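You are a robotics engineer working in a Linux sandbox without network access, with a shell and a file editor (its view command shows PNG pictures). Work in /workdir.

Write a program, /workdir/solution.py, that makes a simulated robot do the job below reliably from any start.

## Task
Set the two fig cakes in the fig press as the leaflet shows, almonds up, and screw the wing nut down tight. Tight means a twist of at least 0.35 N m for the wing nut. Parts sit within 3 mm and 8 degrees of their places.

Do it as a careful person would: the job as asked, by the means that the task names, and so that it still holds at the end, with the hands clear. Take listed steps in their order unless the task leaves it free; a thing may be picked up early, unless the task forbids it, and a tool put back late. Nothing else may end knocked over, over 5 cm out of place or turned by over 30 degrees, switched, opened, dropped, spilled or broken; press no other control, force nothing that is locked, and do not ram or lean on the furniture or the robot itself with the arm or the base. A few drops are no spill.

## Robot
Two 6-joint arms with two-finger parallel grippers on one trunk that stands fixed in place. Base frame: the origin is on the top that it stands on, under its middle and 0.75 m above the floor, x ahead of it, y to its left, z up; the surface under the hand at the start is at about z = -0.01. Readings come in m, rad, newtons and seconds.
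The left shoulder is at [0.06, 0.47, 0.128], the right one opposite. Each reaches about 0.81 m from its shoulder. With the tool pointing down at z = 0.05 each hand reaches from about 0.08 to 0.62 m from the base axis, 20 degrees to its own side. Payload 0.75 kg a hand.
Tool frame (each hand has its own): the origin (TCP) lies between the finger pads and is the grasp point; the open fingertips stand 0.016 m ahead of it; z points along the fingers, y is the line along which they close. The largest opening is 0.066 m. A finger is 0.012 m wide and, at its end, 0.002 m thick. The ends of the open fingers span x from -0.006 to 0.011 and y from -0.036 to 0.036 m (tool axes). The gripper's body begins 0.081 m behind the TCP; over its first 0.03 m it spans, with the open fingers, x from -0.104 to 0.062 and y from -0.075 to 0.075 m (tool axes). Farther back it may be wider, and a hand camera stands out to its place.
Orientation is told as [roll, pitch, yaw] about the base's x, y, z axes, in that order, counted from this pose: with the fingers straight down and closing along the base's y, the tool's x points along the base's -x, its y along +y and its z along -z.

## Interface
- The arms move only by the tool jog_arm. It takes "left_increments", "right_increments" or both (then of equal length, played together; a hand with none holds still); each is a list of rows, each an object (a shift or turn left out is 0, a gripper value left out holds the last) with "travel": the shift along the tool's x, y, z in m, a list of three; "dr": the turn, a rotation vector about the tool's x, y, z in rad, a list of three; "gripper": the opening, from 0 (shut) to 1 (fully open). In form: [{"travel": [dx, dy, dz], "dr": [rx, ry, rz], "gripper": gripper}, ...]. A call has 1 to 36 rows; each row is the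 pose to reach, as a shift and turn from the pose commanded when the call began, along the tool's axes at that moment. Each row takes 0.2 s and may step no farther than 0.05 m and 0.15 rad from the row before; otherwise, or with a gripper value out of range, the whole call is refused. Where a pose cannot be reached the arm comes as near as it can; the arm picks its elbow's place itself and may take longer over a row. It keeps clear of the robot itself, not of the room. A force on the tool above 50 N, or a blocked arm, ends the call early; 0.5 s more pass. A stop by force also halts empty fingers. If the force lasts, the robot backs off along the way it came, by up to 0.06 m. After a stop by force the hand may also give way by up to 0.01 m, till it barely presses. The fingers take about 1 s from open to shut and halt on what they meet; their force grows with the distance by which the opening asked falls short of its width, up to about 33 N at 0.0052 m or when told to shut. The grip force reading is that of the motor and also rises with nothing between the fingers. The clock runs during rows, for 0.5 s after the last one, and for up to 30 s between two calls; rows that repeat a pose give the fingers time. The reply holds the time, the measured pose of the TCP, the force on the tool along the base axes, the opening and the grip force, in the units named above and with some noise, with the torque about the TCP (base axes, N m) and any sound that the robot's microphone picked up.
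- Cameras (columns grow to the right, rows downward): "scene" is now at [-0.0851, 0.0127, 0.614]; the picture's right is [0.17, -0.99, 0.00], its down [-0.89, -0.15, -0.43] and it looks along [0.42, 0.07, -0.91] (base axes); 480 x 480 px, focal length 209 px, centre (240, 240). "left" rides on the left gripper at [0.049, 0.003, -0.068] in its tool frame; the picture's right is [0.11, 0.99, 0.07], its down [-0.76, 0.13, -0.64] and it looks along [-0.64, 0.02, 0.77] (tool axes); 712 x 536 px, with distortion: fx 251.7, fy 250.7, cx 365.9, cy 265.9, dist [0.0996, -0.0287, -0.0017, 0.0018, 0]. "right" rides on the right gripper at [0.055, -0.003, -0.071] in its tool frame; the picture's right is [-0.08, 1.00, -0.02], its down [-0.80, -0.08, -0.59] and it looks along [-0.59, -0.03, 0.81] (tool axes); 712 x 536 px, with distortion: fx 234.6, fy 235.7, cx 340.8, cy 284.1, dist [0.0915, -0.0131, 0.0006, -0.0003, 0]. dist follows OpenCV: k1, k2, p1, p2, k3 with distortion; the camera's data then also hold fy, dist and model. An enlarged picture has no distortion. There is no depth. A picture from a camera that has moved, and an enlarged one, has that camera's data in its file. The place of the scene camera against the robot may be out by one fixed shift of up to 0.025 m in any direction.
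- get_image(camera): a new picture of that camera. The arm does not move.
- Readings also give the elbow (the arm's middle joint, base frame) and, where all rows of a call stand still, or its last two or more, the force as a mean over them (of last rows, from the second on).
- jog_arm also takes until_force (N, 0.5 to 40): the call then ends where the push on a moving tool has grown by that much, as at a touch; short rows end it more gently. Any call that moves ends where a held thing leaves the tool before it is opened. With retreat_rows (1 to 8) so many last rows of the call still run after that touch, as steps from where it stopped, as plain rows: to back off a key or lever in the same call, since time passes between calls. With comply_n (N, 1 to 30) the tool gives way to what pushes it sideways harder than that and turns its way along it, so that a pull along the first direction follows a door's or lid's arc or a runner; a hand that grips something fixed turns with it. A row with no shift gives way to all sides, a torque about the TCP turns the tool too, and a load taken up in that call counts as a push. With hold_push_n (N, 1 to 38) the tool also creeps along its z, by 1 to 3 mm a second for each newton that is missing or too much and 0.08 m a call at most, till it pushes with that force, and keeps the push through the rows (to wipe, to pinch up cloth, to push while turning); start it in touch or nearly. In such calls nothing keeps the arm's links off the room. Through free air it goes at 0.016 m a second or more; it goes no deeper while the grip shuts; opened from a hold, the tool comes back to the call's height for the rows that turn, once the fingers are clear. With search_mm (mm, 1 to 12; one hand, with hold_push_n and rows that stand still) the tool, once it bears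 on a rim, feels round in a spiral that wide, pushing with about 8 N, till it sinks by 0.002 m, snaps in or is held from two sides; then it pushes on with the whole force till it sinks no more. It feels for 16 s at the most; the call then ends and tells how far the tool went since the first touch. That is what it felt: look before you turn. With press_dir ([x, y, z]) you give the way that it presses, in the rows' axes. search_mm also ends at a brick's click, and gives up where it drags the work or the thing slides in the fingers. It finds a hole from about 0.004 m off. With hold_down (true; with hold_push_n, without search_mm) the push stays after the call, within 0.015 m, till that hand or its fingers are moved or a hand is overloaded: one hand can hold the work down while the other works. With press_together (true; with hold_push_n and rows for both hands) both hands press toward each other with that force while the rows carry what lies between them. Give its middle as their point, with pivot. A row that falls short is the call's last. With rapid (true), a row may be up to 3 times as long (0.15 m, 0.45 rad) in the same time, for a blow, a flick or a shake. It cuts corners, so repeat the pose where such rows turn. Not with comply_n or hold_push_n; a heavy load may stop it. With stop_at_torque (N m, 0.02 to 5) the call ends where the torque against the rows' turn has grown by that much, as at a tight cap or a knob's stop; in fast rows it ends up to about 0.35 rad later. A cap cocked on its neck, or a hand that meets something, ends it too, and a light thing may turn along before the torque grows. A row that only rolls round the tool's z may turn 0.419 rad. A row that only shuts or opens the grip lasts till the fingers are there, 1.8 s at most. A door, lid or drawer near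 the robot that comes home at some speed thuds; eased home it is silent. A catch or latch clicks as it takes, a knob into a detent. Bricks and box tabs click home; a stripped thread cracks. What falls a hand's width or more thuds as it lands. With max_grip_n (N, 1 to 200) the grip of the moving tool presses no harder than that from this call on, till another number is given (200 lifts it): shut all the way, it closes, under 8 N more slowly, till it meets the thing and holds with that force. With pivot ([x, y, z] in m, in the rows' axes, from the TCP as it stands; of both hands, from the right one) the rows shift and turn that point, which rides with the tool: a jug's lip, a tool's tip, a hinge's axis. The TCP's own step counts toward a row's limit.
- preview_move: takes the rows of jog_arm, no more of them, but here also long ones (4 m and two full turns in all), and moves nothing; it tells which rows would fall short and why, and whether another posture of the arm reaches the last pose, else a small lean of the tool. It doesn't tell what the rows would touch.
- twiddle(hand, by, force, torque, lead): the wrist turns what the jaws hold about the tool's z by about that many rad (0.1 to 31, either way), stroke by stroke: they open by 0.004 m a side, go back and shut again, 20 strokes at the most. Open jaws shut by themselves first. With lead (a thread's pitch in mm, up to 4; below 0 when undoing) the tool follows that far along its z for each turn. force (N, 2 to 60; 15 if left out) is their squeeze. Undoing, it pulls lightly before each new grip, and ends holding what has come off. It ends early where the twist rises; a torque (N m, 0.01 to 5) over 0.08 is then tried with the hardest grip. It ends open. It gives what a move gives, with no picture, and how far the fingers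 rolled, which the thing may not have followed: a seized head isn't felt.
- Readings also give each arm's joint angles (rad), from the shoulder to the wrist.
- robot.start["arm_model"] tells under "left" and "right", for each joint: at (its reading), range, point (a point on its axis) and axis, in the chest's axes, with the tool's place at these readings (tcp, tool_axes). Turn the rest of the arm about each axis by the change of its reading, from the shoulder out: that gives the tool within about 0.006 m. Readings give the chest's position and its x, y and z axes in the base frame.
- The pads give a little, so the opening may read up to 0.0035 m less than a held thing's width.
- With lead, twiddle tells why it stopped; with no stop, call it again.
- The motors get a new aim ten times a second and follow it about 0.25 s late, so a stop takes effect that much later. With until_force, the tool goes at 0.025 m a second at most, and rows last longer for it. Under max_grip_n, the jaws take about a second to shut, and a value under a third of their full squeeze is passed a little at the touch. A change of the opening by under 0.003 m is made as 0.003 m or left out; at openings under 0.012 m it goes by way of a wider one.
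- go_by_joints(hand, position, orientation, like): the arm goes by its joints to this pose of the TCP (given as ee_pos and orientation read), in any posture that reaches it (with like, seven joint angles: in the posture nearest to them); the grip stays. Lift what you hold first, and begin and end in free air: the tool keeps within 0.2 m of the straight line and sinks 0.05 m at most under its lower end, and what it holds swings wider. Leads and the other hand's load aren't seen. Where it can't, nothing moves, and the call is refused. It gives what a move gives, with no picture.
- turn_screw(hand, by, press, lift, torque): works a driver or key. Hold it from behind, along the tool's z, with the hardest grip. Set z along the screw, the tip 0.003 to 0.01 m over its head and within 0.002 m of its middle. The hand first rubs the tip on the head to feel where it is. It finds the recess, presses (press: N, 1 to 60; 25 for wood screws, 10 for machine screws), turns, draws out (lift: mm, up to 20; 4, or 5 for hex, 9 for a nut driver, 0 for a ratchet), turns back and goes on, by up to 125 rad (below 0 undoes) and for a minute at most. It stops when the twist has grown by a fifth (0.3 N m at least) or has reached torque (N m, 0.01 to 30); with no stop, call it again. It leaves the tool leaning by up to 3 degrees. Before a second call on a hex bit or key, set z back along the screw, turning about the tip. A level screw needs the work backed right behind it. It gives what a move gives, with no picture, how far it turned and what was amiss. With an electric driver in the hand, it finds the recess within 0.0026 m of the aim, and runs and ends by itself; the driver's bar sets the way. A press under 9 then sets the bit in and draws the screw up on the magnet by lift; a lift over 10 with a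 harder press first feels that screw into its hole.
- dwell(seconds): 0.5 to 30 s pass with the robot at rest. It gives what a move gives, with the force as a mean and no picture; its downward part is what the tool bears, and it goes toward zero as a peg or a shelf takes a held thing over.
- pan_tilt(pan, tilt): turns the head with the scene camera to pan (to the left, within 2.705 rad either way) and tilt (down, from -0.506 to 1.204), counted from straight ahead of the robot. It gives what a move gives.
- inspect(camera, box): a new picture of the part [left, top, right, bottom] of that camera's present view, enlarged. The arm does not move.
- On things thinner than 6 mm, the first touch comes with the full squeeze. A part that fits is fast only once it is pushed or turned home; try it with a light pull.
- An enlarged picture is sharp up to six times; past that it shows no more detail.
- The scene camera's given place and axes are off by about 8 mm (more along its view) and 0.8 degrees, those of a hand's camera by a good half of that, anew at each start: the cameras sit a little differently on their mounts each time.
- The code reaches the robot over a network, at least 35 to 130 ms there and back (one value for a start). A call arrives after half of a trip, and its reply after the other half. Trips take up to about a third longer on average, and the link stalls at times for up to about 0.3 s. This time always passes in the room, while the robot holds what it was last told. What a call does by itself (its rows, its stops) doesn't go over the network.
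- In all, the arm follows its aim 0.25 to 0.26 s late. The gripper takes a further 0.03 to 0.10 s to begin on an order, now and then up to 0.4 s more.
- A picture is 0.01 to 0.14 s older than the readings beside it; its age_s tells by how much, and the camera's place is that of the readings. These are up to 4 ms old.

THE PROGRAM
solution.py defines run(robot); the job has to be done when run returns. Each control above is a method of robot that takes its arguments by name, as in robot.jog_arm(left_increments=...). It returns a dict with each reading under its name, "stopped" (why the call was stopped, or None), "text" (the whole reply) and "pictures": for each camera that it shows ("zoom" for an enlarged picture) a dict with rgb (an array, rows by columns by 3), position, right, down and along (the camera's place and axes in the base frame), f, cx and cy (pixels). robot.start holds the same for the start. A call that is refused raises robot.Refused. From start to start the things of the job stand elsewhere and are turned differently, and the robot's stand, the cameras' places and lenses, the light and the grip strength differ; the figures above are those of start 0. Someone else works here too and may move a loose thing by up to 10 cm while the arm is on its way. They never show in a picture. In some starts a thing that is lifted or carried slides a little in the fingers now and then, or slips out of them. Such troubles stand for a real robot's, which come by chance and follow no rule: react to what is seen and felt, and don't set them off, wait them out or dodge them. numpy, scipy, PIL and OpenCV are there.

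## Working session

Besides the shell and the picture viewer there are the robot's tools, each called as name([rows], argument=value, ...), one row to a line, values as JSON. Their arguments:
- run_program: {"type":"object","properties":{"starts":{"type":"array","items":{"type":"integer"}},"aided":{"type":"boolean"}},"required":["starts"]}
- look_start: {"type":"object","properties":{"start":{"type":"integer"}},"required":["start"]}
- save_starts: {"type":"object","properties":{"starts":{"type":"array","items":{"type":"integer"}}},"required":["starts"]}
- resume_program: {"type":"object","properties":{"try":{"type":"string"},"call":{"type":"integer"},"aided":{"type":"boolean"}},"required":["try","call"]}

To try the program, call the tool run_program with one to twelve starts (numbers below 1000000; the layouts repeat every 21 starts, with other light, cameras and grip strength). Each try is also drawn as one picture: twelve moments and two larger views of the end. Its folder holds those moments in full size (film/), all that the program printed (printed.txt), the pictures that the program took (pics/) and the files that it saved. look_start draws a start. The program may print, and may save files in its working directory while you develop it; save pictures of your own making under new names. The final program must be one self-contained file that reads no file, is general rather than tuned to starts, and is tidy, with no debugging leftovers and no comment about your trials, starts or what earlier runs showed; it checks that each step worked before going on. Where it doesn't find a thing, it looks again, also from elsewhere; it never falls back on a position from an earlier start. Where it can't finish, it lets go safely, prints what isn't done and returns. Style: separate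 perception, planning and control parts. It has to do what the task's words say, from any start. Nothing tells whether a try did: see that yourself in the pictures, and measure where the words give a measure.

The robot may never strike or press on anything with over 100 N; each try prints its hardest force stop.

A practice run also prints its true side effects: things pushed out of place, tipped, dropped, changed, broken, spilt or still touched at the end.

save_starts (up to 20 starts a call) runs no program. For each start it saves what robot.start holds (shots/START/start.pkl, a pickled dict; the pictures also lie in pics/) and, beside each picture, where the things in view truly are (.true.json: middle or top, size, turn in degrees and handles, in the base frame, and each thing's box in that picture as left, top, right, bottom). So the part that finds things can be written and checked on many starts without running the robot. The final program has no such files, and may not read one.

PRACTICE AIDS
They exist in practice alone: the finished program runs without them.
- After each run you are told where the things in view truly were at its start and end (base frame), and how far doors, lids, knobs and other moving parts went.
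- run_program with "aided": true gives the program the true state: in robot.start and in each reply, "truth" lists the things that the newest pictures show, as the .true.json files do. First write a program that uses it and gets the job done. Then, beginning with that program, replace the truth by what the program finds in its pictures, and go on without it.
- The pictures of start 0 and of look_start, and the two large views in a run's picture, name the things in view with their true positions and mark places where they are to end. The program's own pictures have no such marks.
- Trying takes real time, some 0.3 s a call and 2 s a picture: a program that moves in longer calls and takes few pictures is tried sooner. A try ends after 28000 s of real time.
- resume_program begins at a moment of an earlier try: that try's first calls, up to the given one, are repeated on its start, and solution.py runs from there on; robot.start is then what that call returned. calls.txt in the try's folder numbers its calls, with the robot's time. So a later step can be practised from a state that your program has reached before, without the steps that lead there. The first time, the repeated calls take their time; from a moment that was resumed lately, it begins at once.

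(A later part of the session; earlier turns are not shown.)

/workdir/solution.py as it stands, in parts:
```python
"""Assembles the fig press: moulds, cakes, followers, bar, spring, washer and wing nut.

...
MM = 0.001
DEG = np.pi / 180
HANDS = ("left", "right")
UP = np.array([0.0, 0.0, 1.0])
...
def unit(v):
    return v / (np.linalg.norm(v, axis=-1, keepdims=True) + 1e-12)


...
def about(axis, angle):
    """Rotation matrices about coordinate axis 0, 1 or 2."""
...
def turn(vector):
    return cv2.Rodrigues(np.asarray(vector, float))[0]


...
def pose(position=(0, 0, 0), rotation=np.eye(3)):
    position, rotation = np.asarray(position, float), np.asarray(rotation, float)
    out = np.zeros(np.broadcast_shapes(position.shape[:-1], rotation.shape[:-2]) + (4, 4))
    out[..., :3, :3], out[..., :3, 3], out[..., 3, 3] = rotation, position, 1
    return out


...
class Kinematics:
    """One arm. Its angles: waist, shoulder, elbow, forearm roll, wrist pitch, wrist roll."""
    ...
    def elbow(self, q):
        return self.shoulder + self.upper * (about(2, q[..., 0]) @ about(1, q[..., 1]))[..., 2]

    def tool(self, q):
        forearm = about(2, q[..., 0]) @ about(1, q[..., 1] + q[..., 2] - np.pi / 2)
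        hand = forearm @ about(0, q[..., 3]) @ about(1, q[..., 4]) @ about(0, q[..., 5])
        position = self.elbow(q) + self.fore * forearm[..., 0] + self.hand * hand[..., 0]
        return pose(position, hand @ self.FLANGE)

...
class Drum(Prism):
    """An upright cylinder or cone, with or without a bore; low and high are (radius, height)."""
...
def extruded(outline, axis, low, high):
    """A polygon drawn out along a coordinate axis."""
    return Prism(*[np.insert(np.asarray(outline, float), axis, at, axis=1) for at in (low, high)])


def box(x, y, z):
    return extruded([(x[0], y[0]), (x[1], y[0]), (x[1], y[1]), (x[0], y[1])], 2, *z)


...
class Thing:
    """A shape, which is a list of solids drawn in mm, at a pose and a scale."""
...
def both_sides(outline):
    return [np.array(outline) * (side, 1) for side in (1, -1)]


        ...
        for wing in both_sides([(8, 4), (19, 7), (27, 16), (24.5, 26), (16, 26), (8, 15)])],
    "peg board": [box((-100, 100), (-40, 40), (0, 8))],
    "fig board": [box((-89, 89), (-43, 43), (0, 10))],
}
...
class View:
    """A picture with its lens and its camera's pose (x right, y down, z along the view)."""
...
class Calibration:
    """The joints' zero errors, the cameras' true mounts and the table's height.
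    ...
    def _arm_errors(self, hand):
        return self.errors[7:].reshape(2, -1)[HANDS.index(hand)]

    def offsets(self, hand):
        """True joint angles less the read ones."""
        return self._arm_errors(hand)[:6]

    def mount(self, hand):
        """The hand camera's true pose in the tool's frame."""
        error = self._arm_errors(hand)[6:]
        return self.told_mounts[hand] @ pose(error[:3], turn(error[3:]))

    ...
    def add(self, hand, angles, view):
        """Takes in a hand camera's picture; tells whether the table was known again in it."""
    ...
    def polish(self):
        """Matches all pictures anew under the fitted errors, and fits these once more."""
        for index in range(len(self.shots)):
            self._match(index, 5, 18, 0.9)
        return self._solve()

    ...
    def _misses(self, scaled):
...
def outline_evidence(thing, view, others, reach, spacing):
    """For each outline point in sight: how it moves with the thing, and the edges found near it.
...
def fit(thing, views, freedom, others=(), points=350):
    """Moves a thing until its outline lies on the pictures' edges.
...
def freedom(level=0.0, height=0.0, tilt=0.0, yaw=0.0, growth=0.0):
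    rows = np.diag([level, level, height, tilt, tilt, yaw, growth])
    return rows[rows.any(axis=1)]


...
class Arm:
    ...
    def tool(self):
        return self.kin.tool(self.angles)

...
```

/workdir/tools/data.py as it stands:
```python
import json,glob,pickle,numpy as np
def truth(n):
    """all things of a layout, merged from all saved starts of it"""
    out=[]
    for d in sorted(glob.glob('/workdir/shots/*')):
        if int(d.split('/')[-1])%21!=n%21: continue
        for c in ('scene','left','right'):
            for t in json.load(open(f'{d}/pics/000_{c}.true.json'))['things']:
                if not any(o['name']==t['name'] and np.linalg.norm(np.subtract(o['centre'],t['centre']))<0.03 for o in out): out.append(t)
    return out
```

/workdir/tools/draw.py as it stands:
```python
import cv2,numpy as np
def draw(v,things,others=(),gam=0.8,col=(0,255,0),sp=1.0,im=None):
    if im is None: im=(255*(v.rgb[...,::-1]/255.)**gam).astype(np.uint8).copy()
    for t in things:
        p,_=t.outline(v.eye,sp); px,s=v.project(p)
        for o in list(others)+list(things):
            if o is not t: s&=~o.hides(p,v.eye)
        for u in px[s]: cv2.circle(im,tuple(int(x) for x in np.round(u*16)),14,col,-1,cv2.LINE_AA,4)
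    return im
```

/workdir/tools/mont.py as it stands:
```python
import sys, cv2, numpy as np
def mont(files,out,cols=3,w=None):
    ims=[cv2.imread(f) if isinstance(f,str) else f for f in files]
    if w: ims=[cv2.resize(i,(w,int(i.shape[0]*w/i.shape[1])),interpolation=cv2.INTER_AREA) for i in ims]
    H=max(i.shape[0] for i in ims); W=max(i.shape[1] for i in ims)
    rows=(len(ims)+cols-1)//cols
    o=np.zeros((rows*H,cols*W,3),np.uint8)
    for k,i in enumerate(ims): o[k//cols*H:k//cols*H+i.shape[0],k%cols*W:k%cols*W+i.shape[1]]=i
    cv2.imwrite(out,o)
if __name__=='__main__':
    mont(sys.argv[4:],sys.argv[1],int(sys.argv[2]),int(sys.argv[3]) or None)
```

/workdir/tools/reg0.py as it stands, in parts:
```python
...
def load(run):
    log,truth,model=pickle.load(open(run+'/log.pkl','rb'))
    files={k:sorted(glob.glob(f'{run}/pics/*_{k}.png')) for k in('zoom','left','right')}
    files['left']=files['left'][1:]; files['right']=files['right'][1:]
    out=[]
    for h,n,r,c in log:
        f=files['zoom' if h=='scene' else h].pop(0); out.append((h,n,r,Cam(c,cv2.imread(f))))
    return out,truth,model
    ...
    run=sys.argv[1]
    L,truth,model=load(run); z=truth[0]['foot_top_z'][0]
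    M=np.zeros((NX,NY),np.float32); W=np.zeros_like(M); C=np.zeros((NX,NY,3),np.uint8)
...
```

View /workdir/pics/a.png

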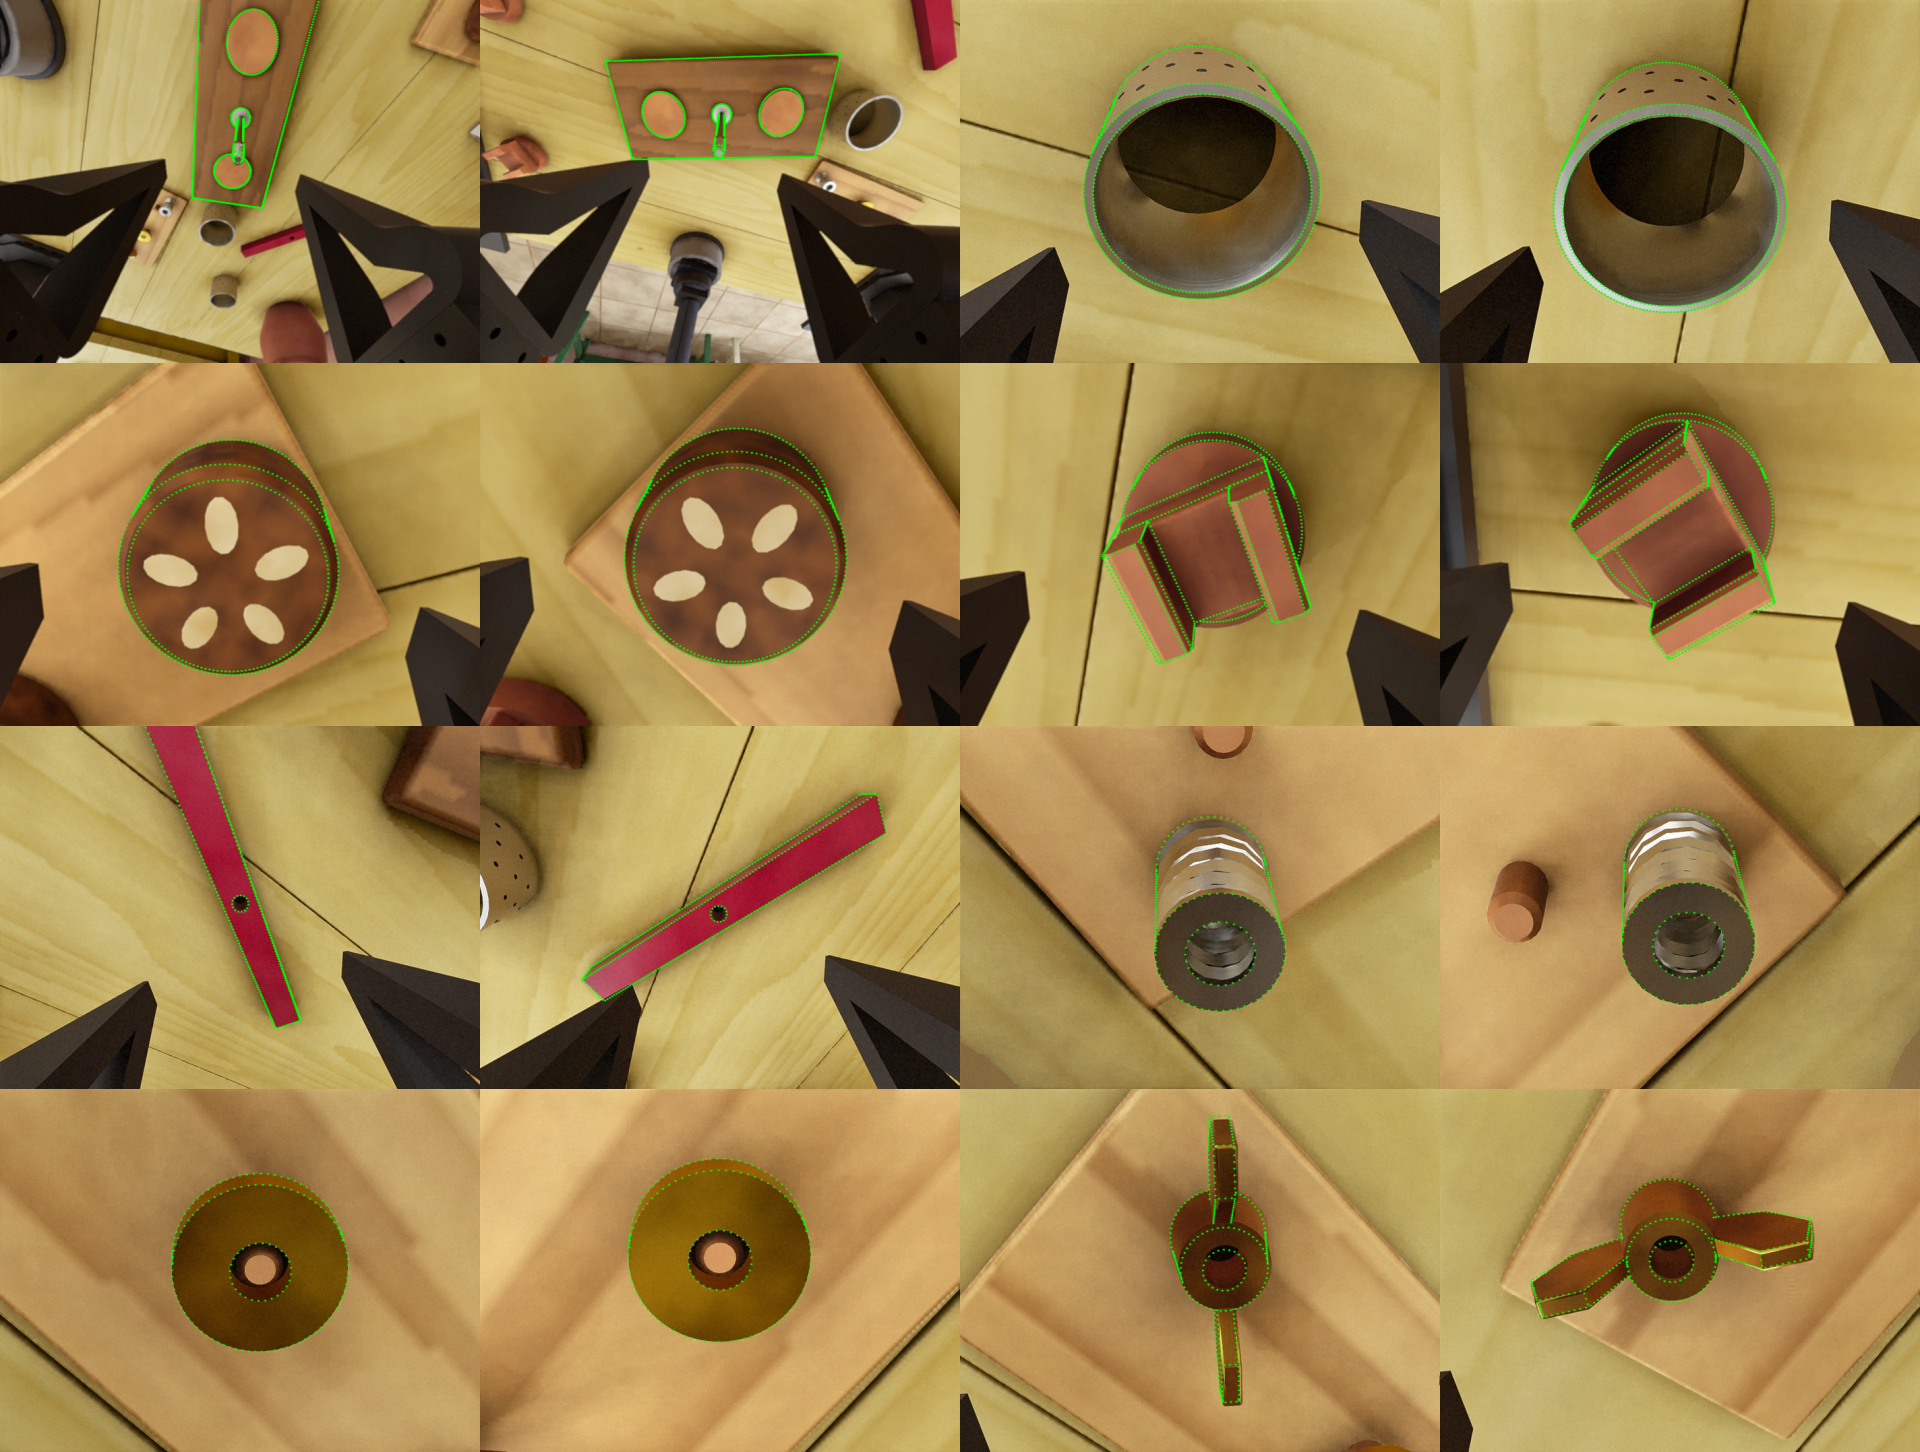

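```bash
cd /workdir && cat > tools/dims.py <<'E'
import sys; sys.path[:0]=['/workdir','/workdir/tools']
from solution import *
from mont import mont
from draw import draw
from scipy.optimize import minimize
S=pickle.load(open('runs/010_start19/save.pkl','rb'))
def score(th,v,sig,sp=1.0):
    e=outline_evidence(th,v,[],3*MM,sp)
    m,pl,st,px=e
    return (st*np.exp(-0.5*(pl/np.hypot(sig,0.5*px)[:,None])**2)).max(1).sum()*sp
def refine(i,k,make,p,sp=1.0):
    t=S['truth'][i]; T=pose(t['centre'][:2]+[t['foot_top_z'][0]-0.001],about(2,t['yaw']*DEG))
    V=[View(q,f) for tag,h,q,f,_ in S['views'] if tag==i]
    a=fit(Thing(k,make(**p),T,0.996),V,freedom(3*MM,1*MM if k not in('base','peg board','fig board') else 0,0,2*DEG))
    for sig,st in ((1.0,.8),(0.6,.5),(0.4,.3),(.25,.2),(.2,.1),(.15,.1)):
        B=[fit(a,[v],freedom(0.3*MM,0,0,0.1*DEG)) for v in V] if sig<.3 else [a]*len(V)
        for n in p:
            c=[p[n]+d*st for d in range(-3,4)]
            sc=[sum(score(replace(b,solids=make(**{**p,n:x})),v,sig*MM,sp) for b,v in zip(B,V)) for x in c]
            p[n]=round(c[int(np.argmax(sc))],2)
        a=fit(replace(a,solids=make(**p)),V,freedom(1*MM,1*MM if k not in('base','peg board','fig board') else 0,0,1*DEG))
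    h=[h for tag,h,*_ in S['views'] if tag==i][0]; sh=np.array([.06,.47 if h=='left' else -.47,0]); r=unit((T[:3,3]-sh)*[1,1,0]); d=(a.position-T[:3,3])/MM
    print(k,p,h,'rad %.1f tan %.1f z %.1f'%(d@r,d@np.cross(UP,r),d[2]-1),'at',np.hypot(*(T[:3,3]-sh)[:2]).round(2),np.degrees(np.arctan2(r[1],r[0])).round(),'q',round(a.quality,2),t['size'],flush=True)
    return [draw(v,[a],sp=sp) for v in V[:3]]
ims=[]
ims+=refine(0,'base',lambda lx,ly,H,rb,hb,bx,rc,hc,rs,rt,top,r2: [box((-lx,lx),(-ly,ly),(0,H)),Drum((rb,H-9),(rb,hb),x=bx,foot_shows=False),Drum((rb,H-9),(rb,hb),x=-bx,foot_shows=False),Drum((rc,H-9),(rc,hc),foot_shows=False),Drum((rs,20),(rs,133),foot_shows=False),Drum((rt,133),(rt,top-4),foot_shows=False),Drum((rt,top-4),(r2,top),foot_shows=False)],
   dict(lx=125,ly=55,H=26,rb=25.5,hb=31,bx=70,rc=11.5,hc=30,rs=3.4,rt=4,top=167,r2=3),2)
refine(1,'mould',lambda r,b:[Drum((r,0),(r,48),bore=b)],dict(r=29.4,b=27.2))
ims+=refine(2,'cake',lambda r,h,r2,H:[Drum((r,0),(r,h)),Drum((r,h),(r2,H+.01),foot_shows=False)],dict(r=25,h=24,r2=22.5,H=27.5))
ims+=refine(6,'follower',lambda r,d,lx,o,i,f,c:[Drum((r,0),(r,d)),box((-lx,lx),(-o,o),(d,f))]+[extruded(ch,0,-lx,lx) for ch in both_sides([(i,f),(o,f),(o,46-c),(o-c,46),(i+c,46),(i,46-c)])],dict(r=25.5,d=13,lx=15,o=20,i=10.7,f=31,c=1.51))
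refine(7,'bar',lambda l,w,b:[box((-l,l),(-w,w),(0,18)),Drum((b,17),(b,18),foot_shows=False)],dict(l=100,w=10,b=4.8))
refine(8,'spring',lambda r,b:[Drum((r,0),(r,30),bore=b)],dict(r=8.7,b=4.7))
refine(9,'washer',lambda r,b,h:[Drum((r,0),(r,h),bore=b)],dict(r=13,b=4.5,h=5))
ims+=refine(10,'nut',lambda r0,r1,h,b,t,z0,x1,z1,x2,z2,x3,x4,z5:[Drum((r0,0),(r1,h),bore=b)]+[extruded(w,1,-t,t) for w in both_sides([(8,z0),(x1,z1),(x2,z2),(x3,26),(x4,26),(8,z5)])],dict(r0=10,r1=8.6,h=15,b=4.2,t=1.65,z0=3,x1=19,z1=7,x2=27,z2=16,x3=24.5,x4=16,z5=14))
refine(11,'peg board',lambda x,y:[box((-x,x),(-y,y),(0,8))],dict(x=100,y=40),3)
refine(12,'fig board',lambda x,y:[box((-x,x),(-y,y),(0,10))],dict(x=89,y=43),3)
mont(ims,'pics/a.png',3,600)
E
time python3 tools/dims.py
```

```text
base {'lx': 124.9, 'ly': 53.8, 'H': 24.5, 'rb': 25.3, 'hb': 34.5, 'bx': 69.6, 'rc': 11.3, 'hc': 33.2, 'rs': 3.8, 'rt': 4.2, 'top': 168.6, 'r2': 2.7} left rad 2.2 tan 0.2 z -1.0 at 0.46 -64.0 q 0.53 [0.249, 0.11, 0.167]
mould {'r': 27.0, 'b': 27.0} right rad -3.6 tan 0.1 z -1.5 at 0.42 30.0 q 0.52 [0.059, 0.059, 0.048]
cake {'r': 24.9, 'h': 24.0, 'r2': 23.1, 'H': 26.3} left rad 4.1 tan -1.7 z -0.8 at 0.33 -20.0 q 0.6 [0.05, 0.05, 0.028]
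follower {'r': 25.4, 'd': 17.1, 'lx': 14.9, 'o': 19.8, 'i': 10.4, 'f': 32.1, 'c': 1.51} left rad 0.5 tan 3.1 z 0.6 at 0.17 -78.0 q 0.45 [0.051, 0.051, 0.046]
bar {'l': 99.4, 'w': 9.9, 'b': 4.7} right rad -2.4 tan -0.9 z -1.5 at 0.56 46.0 q 0.72 [0.199, 0.02, 0.018]
spring {'r': 8.7, 'b': 4.7} right rad 0.3 tan 1.4 z -0.7 at 0.39 64.0 q 0.55 [0.018, 0.017, 0.03]
washer {'r': 13.0, 'b': 4.5, 'h': 4.9} right rad -0.1 tan 2.5 z -0.8 at 0.31 59.0 q 0.74 [0.026, 0.025, 0.005]
nut {'r0': 10.5, 'r1': 9.0, 'h': 14.7, 'b': 4.3, 't': 1.65, 'z0': 3.2, 'x1': 19.2, 'z1': 5.5, 'x2': 27.0, 'z2': 16.7, 'x3': 24.5, 'x4': 15.8, 'z5': 11.3} right rad -1.3 tan 4.1 z -1.0 at 0.25 53.0 q 0.63 [0.054, 0.02, 0.026]
peg board {'x': 100.2, 'y': 40.0} left rad 7.5 tan 0.3 z -1.0 at 0.37 -26.0 q 0.18 [0.161, 0.089, 0.01]
fig board {'x': 89.0, 'y': 42.7} right rad 8.5 tan 4.1 z -1.0 at 0.31 59.0 q 0.26 [0.199, 0.08, 0.024]
real	1m4.334s
user	1m32.918s
sys	0m2.465s
```

View /workdir/pics/a.png

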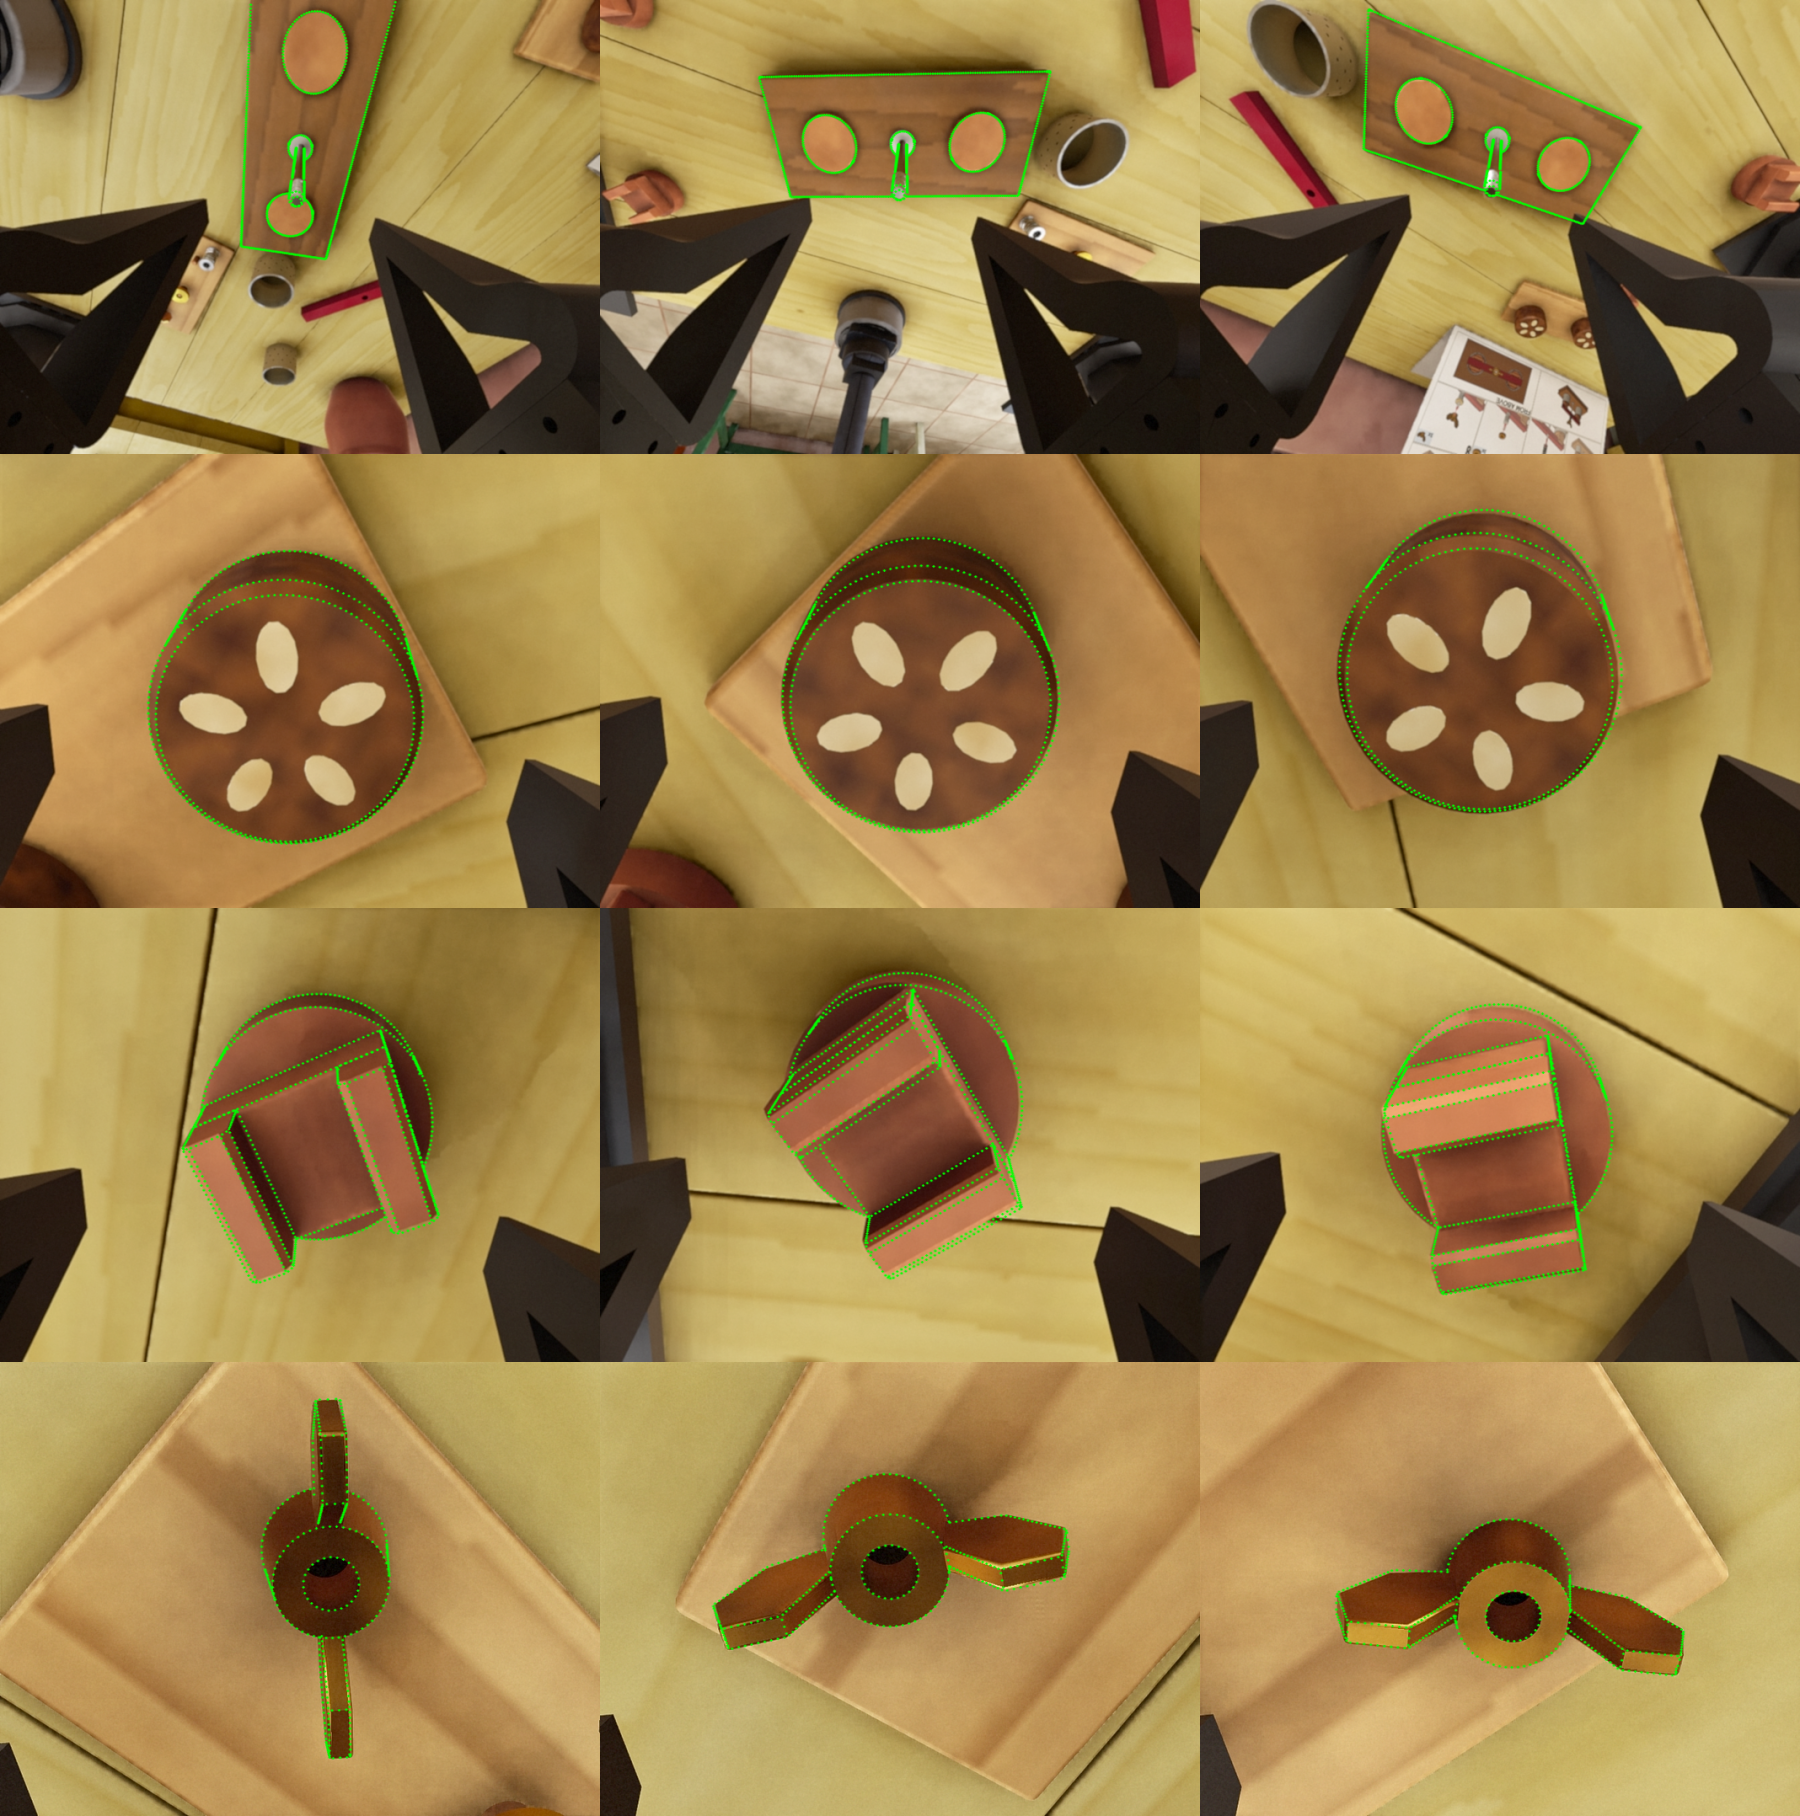

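```bash
cd /workdir && python3 - <<'E'
import pickle,glob,numpy as np
for r in ('007_start8','007_start9','007_start10','010_start19'):
    S=pickle.load(open(f'runs/{r}/save.pkl','rb')); print(r,S['start']['chest axes'],S['start']['chest position'],S['start']['head pan, tilt'], np.array(S['start']['arm_model']['left']['point'])[1])
for n in range(20):
    s=pickle.load(open(f'shots/{n}/start.pkl','rb')); print(n,s['chest axes'][0],s['chest position'], np.array(s['arm_model']['left']['point'])[1], s['left_ee_pos'], s['right_ee_pos'])
E
cat tools/cal0.py | head -60
```

```text
007_start8 [[1.0, 0.0, 0.0], [0.0, 1.0, 0.0], [0.0, 0.0, 1.0]] [-0.0, -0.0001, 0.1281] [0.182, 1.004] [0.06 0.47 0.  ]
007_start9 [[1.0, -0.0005, 0.0], [0.0005, 1.0, 0.0], [0.0, 0.0, 1.0]] [0.0001, 0.0001, 0.1279] [0.171, 1.134] [0.06 0.47 0.  ]
007_start10 [[1.0, 0.0001, 0.0], [-0.0001, 1.0, 0.0], [0.0, 0.0, 1.0]] [-0.0003, -0.0, 0.1278] [-0.052, 1.168] [0.06 0.47 0.  ]
010_start19 [[1.0, 0.0004, 0.0], [-0.0004, 1.0, 0.0], [0.0, 0.0, 1.0]] [-0.0001, -0.0001, 0.1282] [0.138, 1.023] [0.06 0.47 0.  ]
0 [1.0, 0.0001, 0.0] [-0.0001, -0.0001, 0.1278] [0.06 0.47 0.  ] [0.368, 0.3078, 0.2725] [0.2888, -0.005, 0.2081]
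1 [1.0, 0.0, 0.0] [0.0001, -0.0, 0.128] [0.06 0.47 0.  ] [0.2851, 0.3898, 0.2755] [0.3947, -0.4713, 0.2026]
2 [1.0, -0.0004, 0.0] [-0.0, 0.0, 0.1278] [0.06 0.47 0.  ] [0.3206, 0.269, 0.2865] [0.283, -0.053, 0.2444]
3 [1.0, 0.0, 0.0] [0.0001, -0.0001, 0.128] [0.06 0.47 0.  ] [0.4247, 0.3375, 0.2158] [0.3502, -0.0413, 0.2141]
4 [1.0, 0.0002, 0.0] [-0.0, 0.0002, 0.128] [0.06 0.47 0.  ] [0.2975, 0.2942, 0.287] [0.2884, -0.0047, 0.2122]
5 [1.0, -0.0004, 0.0] [0.0001, -0.0001, 0.128] [0.06 0.47 0.  ] [0.3425, 0.0802, 0.2102] [0.402, -0.2842, 0.2113]
6 [1.0, 0.0, 0.0] [0.0, -0.0001, 0.128] [0.06 0.47 0.  ] [0.2893, 0.3025, 0.3362] [0.2887, 0.0066, 0.2097]
7 [1.0, 0.0, 0.0] [-0.0, 0.0, 0.1279] [0.06 0.47 0.  ] [0.3575, 0.3085, 0.2734] [0.2879, -0.0175, 0.2147]
8 [1.0, 0.0, 0.0] [-0.0, -0.0001, 0.1281] [0.06 0.47 0.  ] [0.3756, 0.2872, 0.252] [0.2824, -0.0578, 0.2671]
9 [1.0, -0.0005, 0.0] [0.0001, 0.0001, 0.1279] [0.06 0.47 0.  ] [0.326, 0.2606, 0.2191] [0.3516, -0.0302, 0.2161]
10 [1.0, 0.0001, 0.0] [-0.0003, -0.0, 0.1278] [0.06 0.47 0.  ] [0.343, 0.0772, 0.2113] [0.3441, -0.2364, 0.2342]
11 [1.0, -0.0004, 0.0] [-0.0001, -0.0001, 0.1279] [0.06 0.47 0.  ] [0.2957, 0.1934, 0.2579] [0.3476, -0.0587, 0.2132]
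12 [1.0, 0.0, 0.0] [-0.0001, 0.0001, 0.1281] [0.06 0.47 0.  ] [0.3757, 0.1801, 0.2113] [0.3313, -0.1205, 0.2117]
13 [1.0, 0.0, 0.0] [-0.0, 0.0001, 0.1281] [0.06 0.47 0.  ] [0.352, 0.4177, 0.2826] [0.3953, -0.471, 0.203]
14 [1.0, 0.0, 0.0] [-0.0, 0.0, 0.1281] [0.06 0.47 0.  ] [0.2864, 0.2076, 0.3175] [0.2847, -0.0442, 0.2297]
15 [1.0, -0.0002, 0.0] [-0.0, 0.0001, 0.1281] [0.06 0.47 0.  ] [0.367, 0.198, 0.2191] [0.3132, -0.1623, 0.219]
16 [1.0, 0.0003, 0.0] [0.0001, 0.0001, 0.1279] [0.06 0.47 0.  ] [0.3134, 0.2768, 0.2712] [0.3515, -0.03, 0.2094]
17 [1.0, -0.0004, 0.0] [0.0001, -0.0001, 0.1281] [0.06 0.47 0.  ] [0.3008, 0.1856, 0.2979] [0.2845, -0.0471, 0.2477]
18 [1.0, 0.0, 0.0] [0.0002, 0.0001, 0.1282] [0.06 0.47 0.  ] [0.2882, -0.0052, 0.2149] [0.3306, -0.2553, 0.2653]
19 [1.0, 0.0004, 0.0] [-0.0001, -0.0001, 0.1282] [0.06 0.47 0.  ] [0.2881, 0.2056, 0.3127] [0.3436, -0.0796, 0.2074]
import pickle,sys,numpy as np
from scipy.spatial.transform import Rotation as Rot
from scipy.optimize import least_squares
np.set_printoptions(precision=2,suppress=True,linewidth=200)
R0=np.diag([-1.,1,-1]); J=[0,1,3,4,5,6]
def RR(o): return Rot.from_euler('xyz',o).as_matrix()@R0
def ex(v):
    t=np.linalg.norm(v)
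    if t<1e-12: return np.eye(3)
    k=v/t; K=np.array([[0,-k[2],k[1]],[k[2],0,-k[0]],[-k[1],k[0],0]]); return np.eye(3)+np.sin(t)*K+(1-np.cos(t))*K@K
def fk(m,q):
    R=np.eye(3); t=np.zeros(3); P=[];A=[]
    for k,j in enumerate(J):
        a=np.array(m['axis'][j]); a=a/np.linalg.norm(a); p=np.array(m['point'][j]); Rj=ex(a*(q[k]-m['at'][j]))
        P.append(R@p+t);A.append(R@a)
        t=t+R@(p-Rj@p); R=R@Rj
    return R@np.array(m['tool_axes']).T, R@m['tcp']+t+[0,0,0.128], np.array(P)+[0,0,.128],np.array(A)
res,sp,sR,model=pickle.load(open(sys.argv[1]+'/reg.pkl','rb'))
res=[r for r in res if r['frac']>0.62 and len(r['B'])>80 and r['n'] is None]
e=[]
for r in res:
    h=r['h']; r['q']=np.array(r['r'][h+'_joint angles'])[J]
    R,p,P,A=fk(model[h],r['q']); r['Rt']=RR(r['r'][h+'_orientation']); r['pt']=np.array(r['r'][h+'_ee_pos'])
    e.append(np.r_[(p-r['pt'])*1000,Rot.from_matrix(R@r['Rt'].T).as_rotvec()*1000])
    def f(q):
        R,p,_,_=fk(model[h],q); return np.r_[p-r['pt'],0.1*Rot.from_matrix(R@r['Rt'].T).as_rotvec()]
    r['q']=least_squares(f,r['q']).x
    R,p,P,A=fk(model[h],r['q'])
    r['Rc']=R.T@r['R0']; r['pc']=R.T@(r['p0']-p)
    ms=[(0.9,(P[1]+P[2])/2,1),(0.9,(P[2]+P[4])/2,2),(0.9,P[4]+(p-P[4])*0.4,5)]
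    r['tau']=np.array([sum(m*np.cross(c-P[k],[0,0,-9.8])@A[k] for m,c,l in ms if l>=k) for k in range(6)])
    sel=np.random.default_rng(0).permutation(len(r['B']))[:50]; r['ray']=(r['B'][sel]-sp)@sR; r['xy']=r['xy'][sel]
print('fk vs read',np.abs(e).max(0))
z=res[0]['B'][0,2]
def pose(r,a,use):
    h=r['h']; q=r['q']+a[:6]*use[0]+a[12:18]*r['tau']*use[1]+a[18:24]*(r['q']-[1,0,1.5,0,1.6,0])*use[2]
    R,p,_,_=fk(model[h],q)
    return R@ex(a[9:12])@r['Rc'], p+R@(r['pc']+a[6:9])
for use in ((0,0,0),(1,0,0),(1,1,0),(1,1,1)):
    def F(v,split=False):
        Rs=ex(v[3:6])@sR; ps=sp+v[:3]; out=[]
        for r in res:
            a=v[6:30] if r['h']=='left' else v[30:]
            d=r['ray']@Rs.T; X=ps+d*((z-ps[2])/d[:,2:]); R,p=pose(r,a,use); c=(X-p)@R
            if split:
                def g(w):
                    c=(X-p-w[:3])@(ex(w[3:])@R); return ((c[:,:2]/c[:,2:]-r['xy'])*240).ravel()
                w=least_squares(g,np.zeros(6),loss='soft_l1',f_scale=.3).x; out.append(np.r_[w[:3]*1000,np.degrees(w[3:])])
            else: out.append(((c[:,:2]/c[:,2:]-r['xy'])*240).ravel())
        return np.array(out) if split else np.r_[np.concatenate(out),v*20]
    o=least_squares(F,np.zeros(54),loss='soft_l1',x_scale=0.01,max_nfev=30); v=o.x
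    print(use,'rms',o.fun.std().round(2),'scene',v[:3]*1000,np.degrees(v[3:6]),'pose resid',F(v,True).std(0))
    for a in (v[6:30],v[30:]): print('   off',np.degrees(a[:6]),'cam',a[6:9]*1000,np.degrees(a[9:12]),'comp',np.degrees(a[12:18]),'gain',a[18:]*100)
```

```bash
cd /workdir && cat > /tmp/c.py <<'E'
import sys; sys.path[:0]=['/workdir','/workdir/tools']
from solution import *
import solution
for r in sys.argv[1:]:
    S=pickle.load(open(f'runs/{r}/save.pkl','rb')); st=S['start']
    kin={h:Kinematics(st['arm_model'][h],st['chest position']) for h in HANDS}
    cal=Calibration(kin,[View(p) for p in S['tiles']])
    for h,q,pic,*_ in S['shots']: cal.add(h,q,View(pic))
    res=cal.polish(); print(r,'cost',res.cost,'table',cal.table/MM, 'true', [t['foot_top_z'][0] for t in S['truth'] if t['name']=='press base'])
    x0=res.x.copy(); base=cal.hand_camera
    for name,sp in (('shift',[5e-3]*3+[0]*9),('shift+tilt',[5e-3]*3+[.01]*2+[0]*7),('flex',[0]*5+[.02]*3+[0]*4),('gain',[0]*8+[.02]*4)):
        sp=np.array(sp); ex={}
        def hc(h,q):
            e=ex[h]; q=q+cal.offsets(h); T=kin[h].tool(q); sh=kin[h].shoulder; el=kin[h].elbow(q); w=T[:3,3]-0.12*T[:3,2]; rad=about(2,q[0])[:,0]
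            q=q+np.r_[0,e[5]*((w-sh)@rad)/.4,e[6]*((w-el)@rad)/.3,0,e[7]*(T[:3,2]@rad),0]+np.r_[e[8]*(abs(q[0])-1.1),0,0,e[9]*q[3],e[10]*(q[4]-1.6),e[11]*q[5]]
            return pose(sh+e[:3],turn([e[3],e[4],0]))@pose(-sh)@kin[h].tool(q)@cal.mount(h)
        cal.hand_camera=hc
        def F(v):
            ex['left']=v[31:43]*sp; ex['right']=v[43:]*sp
            return np.r_[cal._misses(v[:31]),v[31:]]
        o=least_squares(F,np.r_[x0,np.zeros(24)],max_nfev=20,ftol=1e-5); F(o.x)
        print('  ',name,round(o.cost,1),'table %.1f'%(cal.table/MM),(ex['left']*1e3)[sp>0],(ex['right']*1e3)[sp>0],'cam',cal._arm_errors('left')[6:9]/MM,cal._arm_errors('right')[6:9]/MM)
E
export OMP_NUM_THREADS=1 OPENBLAS_NUM_THREADS=1; (python3 /tmp/c.py 007_start8 007_start9 > /tmp/o1 2>&1 & python3 /tmp/c.py 007_start10 010_start19 >/tmp/o2 2>&1; wait; cat /tmp/o1 /tmp/o2)
```

```text
007_start8 cost 64.38371901338952 table -7.246626425642016 true [-0.007]
   shift 56.8 table -6.9 [2.5  1.05 1.17] [-0.57 -0.56  0.03] cam [-3.76 -1.06  1.83] [ 3.46 -1.24 -5.57]
   shift+tilt 56.3 table -6.9 [2.41 0.98 1.12 1.29 1.86] [-0.48 -0.49  0.07 -1.5   0.23] cam [-3.76 -1.11  1.81] [ 3.45 -1.22 -5.58]
   flex 53.5 table -6.4 [ 1.26 -8.97  0.42] [ 1.96  2.15 -1.07] cam [-3.82 -0.81  1.39] [ 3.46 -1.07 -5.44]
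   gain 58.9 table -6.5 [-0.41  0.64  3.1   0.  ] [ 0.54 -1.07  0.16  0.24] cam [-3.79 -0.69  1.23] [ 3.51 -1.43 -5.03]
007_start9 cost 102.84420549319739 table -3.369396080752869 true [-0.001]
   shift 94.7 table -4.4 [ 0.96 -0.3  -1.18] [-0.54  1.88 -1.41] cam [-0.73  2.3   3.57] [ 0.31 -2.81 10.14]
   shift+tilt 58.3 table -4.7 [ 1.58 -0.81 -1.61  0.16 -9.3 ] [-0.84  2.39 -0.6  -9.55 -9.9 ] cam [-0.72  2.55  3.78] [ 0.27 -3.06 11.26]
   flex 91.6 table -4.3 [-0.81  7.69 -0.47] [-1.05 15.9  -4.04] cam [-0.65  2.05  3.78] [ 0.19 -3.23 10.47]
   gain 95.9 table -4.9 [-0.32 -1.68 -3.59 -0.03] [ 2.27 -2.74 -3.8   0.53] cam [-0.73  1.87  4.12] [ 0.2  -3.72 11.09]
007_start10 cost 80.35166237885839 table -7.821862145273753 true [-0.007]
   shift 67.7 table -6.9 [-0.88 -1.4  -0.37] [0.09 1.17 0.66] cam [-3.57  2.52  8.88] [-0.38 -3.28 -2.33]
   shift+tilt 57.2 table -7.4 [-0.66 -1.65  0.56  6.14 -3.68] [-0.13  1.42 -0.1   0.23  5.38] cam [-3.61  2.54  9.13] [-0.39 -3.43 -2.55]
   flex 71.4 table -7.9 [-0.81 -0.32  0.21] [-4.62  0.55 -1.13] cam [-3.53  2.32  8.85] [-0.45 -3.35 -3.11]
   gain 76.4 table -8.7 [-3.01 -1.76 -1.92  0.09] [-2.79 -2.3  -2.67 -0.19] cam [-3.56  1.96  9.36] [-0.46 -3.61 -2.01]
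010_start19 cost 160.33038154460277 table -9.599522439358445 true [-0.01]
   shift 135.5 table -9.7 [-1.89  0.81 -0.49] [ 3.92 -2.53  0.77] cam [ 2.3   6.2  -9.09] [-0.78 -3.15 -8.68]
   shift+tilt 93.8 table -10.0 [-1.58  1.18 -0.08 -1.27 -8.21] [ 3.97 -2.88  0.67  2.86 -9.02] cam [ 2.38  6.25 -8.97] [-0.79 -3.07 -8.45]
   flex 133.7 table -8.5 [ 3.7   4.52 -0.15] [ 6.3   2.52 -1.14] cam [ 2.37  6.37 -8.5 ] [-0.77 -2.6  -8.54]
   gain 151.8 table -8.4 [-1.56  1.39  0.28  0.44] [0.89 2.64 3.53 0.14] cam [ 2.09  6.15 -8.95] [-0.68 -2.65 -9.58]
```

```bash
cd /workdir && cat > /tmp/m.py <<'E'
import sys; sys.path[:0]=['/workdir','/workdir/tools']
import data,cv2,numpy as np
from mont import mont
ims=[]
for n in range(20):
    im=np.full((300,420,3),255,np.uint8); f=lambda p:(int(225-p[1]*330),int(265-p[0]*330))
    for s in (1,-1):
        cv2.circle(im,f((.06,s*.47)),4,(0,0,0),-1); cv2.circle(im,f((.06,s*.47)),int(.53*330),(200,200,200),1); cv2.rectangle(im,f((.16,s*.36)),f((-.15,s*.58)),(90,90,90),1)
    cv2.circle(im,f((0,0)),16,(90,90,90),1)
    for t in sorted(data.truth(n),key=lambda t:-t['size'][0]):
        c,s=np.cos(np.radians(t['yaw'])),np.sin(np.radians(t['yaw'])); P=[np.array(t['centre'][:2])+np.array([[c,-s],[s,c]])@(np.array(t['size'][:2])/2*k) for k in ((1,1),(1,-1),(-1,-1),(-1,1))]
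        col={'press base':(0,80,160),'steel mould':(120,120,120),'fig cake':(120,0,120),'wooden follower':(0,140,255),'press bar':(0,0,255),'press spring':(255,0,0),'brass washer':(0,200,200),'wing nut':(0,160,0)}.get(t['name'],(0,0,0))
        if t['name'] in('steel mould','fig cake','stoneware crock','wooden follower'): cv2.circle(im,f(t['centre']),int(t['size'][0]*165),col,2 if col!=(0,0,0) else 1)
        else: cv2.polylines(im,[np.array([f(p) for p in P])],True,col,2 if col!=(0,0,0) else 1)
    cv2.putText(im,str(n),(390,15),0,.5,(0,0,0)); cv2.rectangle(im,(0,0),(419,299),(0,0,0)); ims.append(im)
mont(ims,'pics/a.png',4)
print([ (t['size'][:2]) for n in range(20) for t in data.truth(n) if t['name']=='fig board'])
print([ (t['size']) for n in range(20) for t in data.truth(n) if t['name']=='stoneware crock'])
print([ round(t['size'][0]/.25,3) for n in range(20) for t in data.truth(n) if t['name']=='press base'])
E
python3 /tmp/m.py
```

```text
[[0.181, 0.088], [0.179, 0.094], [0.179, 0.088], [0.16, 0.083], [0.167, 0.086], [0.162, 0.09], [0.18, 0.088], [0.161, 0.086], [0.167, 0.085], [0.171, 0.092], [0.175, 0.089], [0.168, 0.094], [0.166, 0.091], [0.165, 0.091], [0.172, 0.089], [0.168, 0.095], [0.169, 0.088], [0.176, 0.092], [0.161, 0.089]]
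[[0.157, 0.157, 0.142], [0.168, 0.168, 0.151], [0.169, 0.169, 0.151], [0.18, 0.18, 0.142], [0.182, 0.182, 0.135], [0.161, 0.161, 0.152], [0.177, 0.177, 0.142], [0.168, 0.168, 0.146], [0.176, 0.176, 0.154], [0.173, 0.173, 0.135], [0.18, 0.18, 0.14], [0.179, 0.179, 0.146], [0.166, 0.166, 0.151], [0.158, 0.158, 0.141]]
[1.016, 1.0, 0.928, 1.024, 0.98, 0.992, 1.004, 1.04, 0.944, 1.012, 1.072, 0.932, 1.036, 1.004, 0.976, 1.076, 1.08, 0.992, 0.932, 0.996]
```

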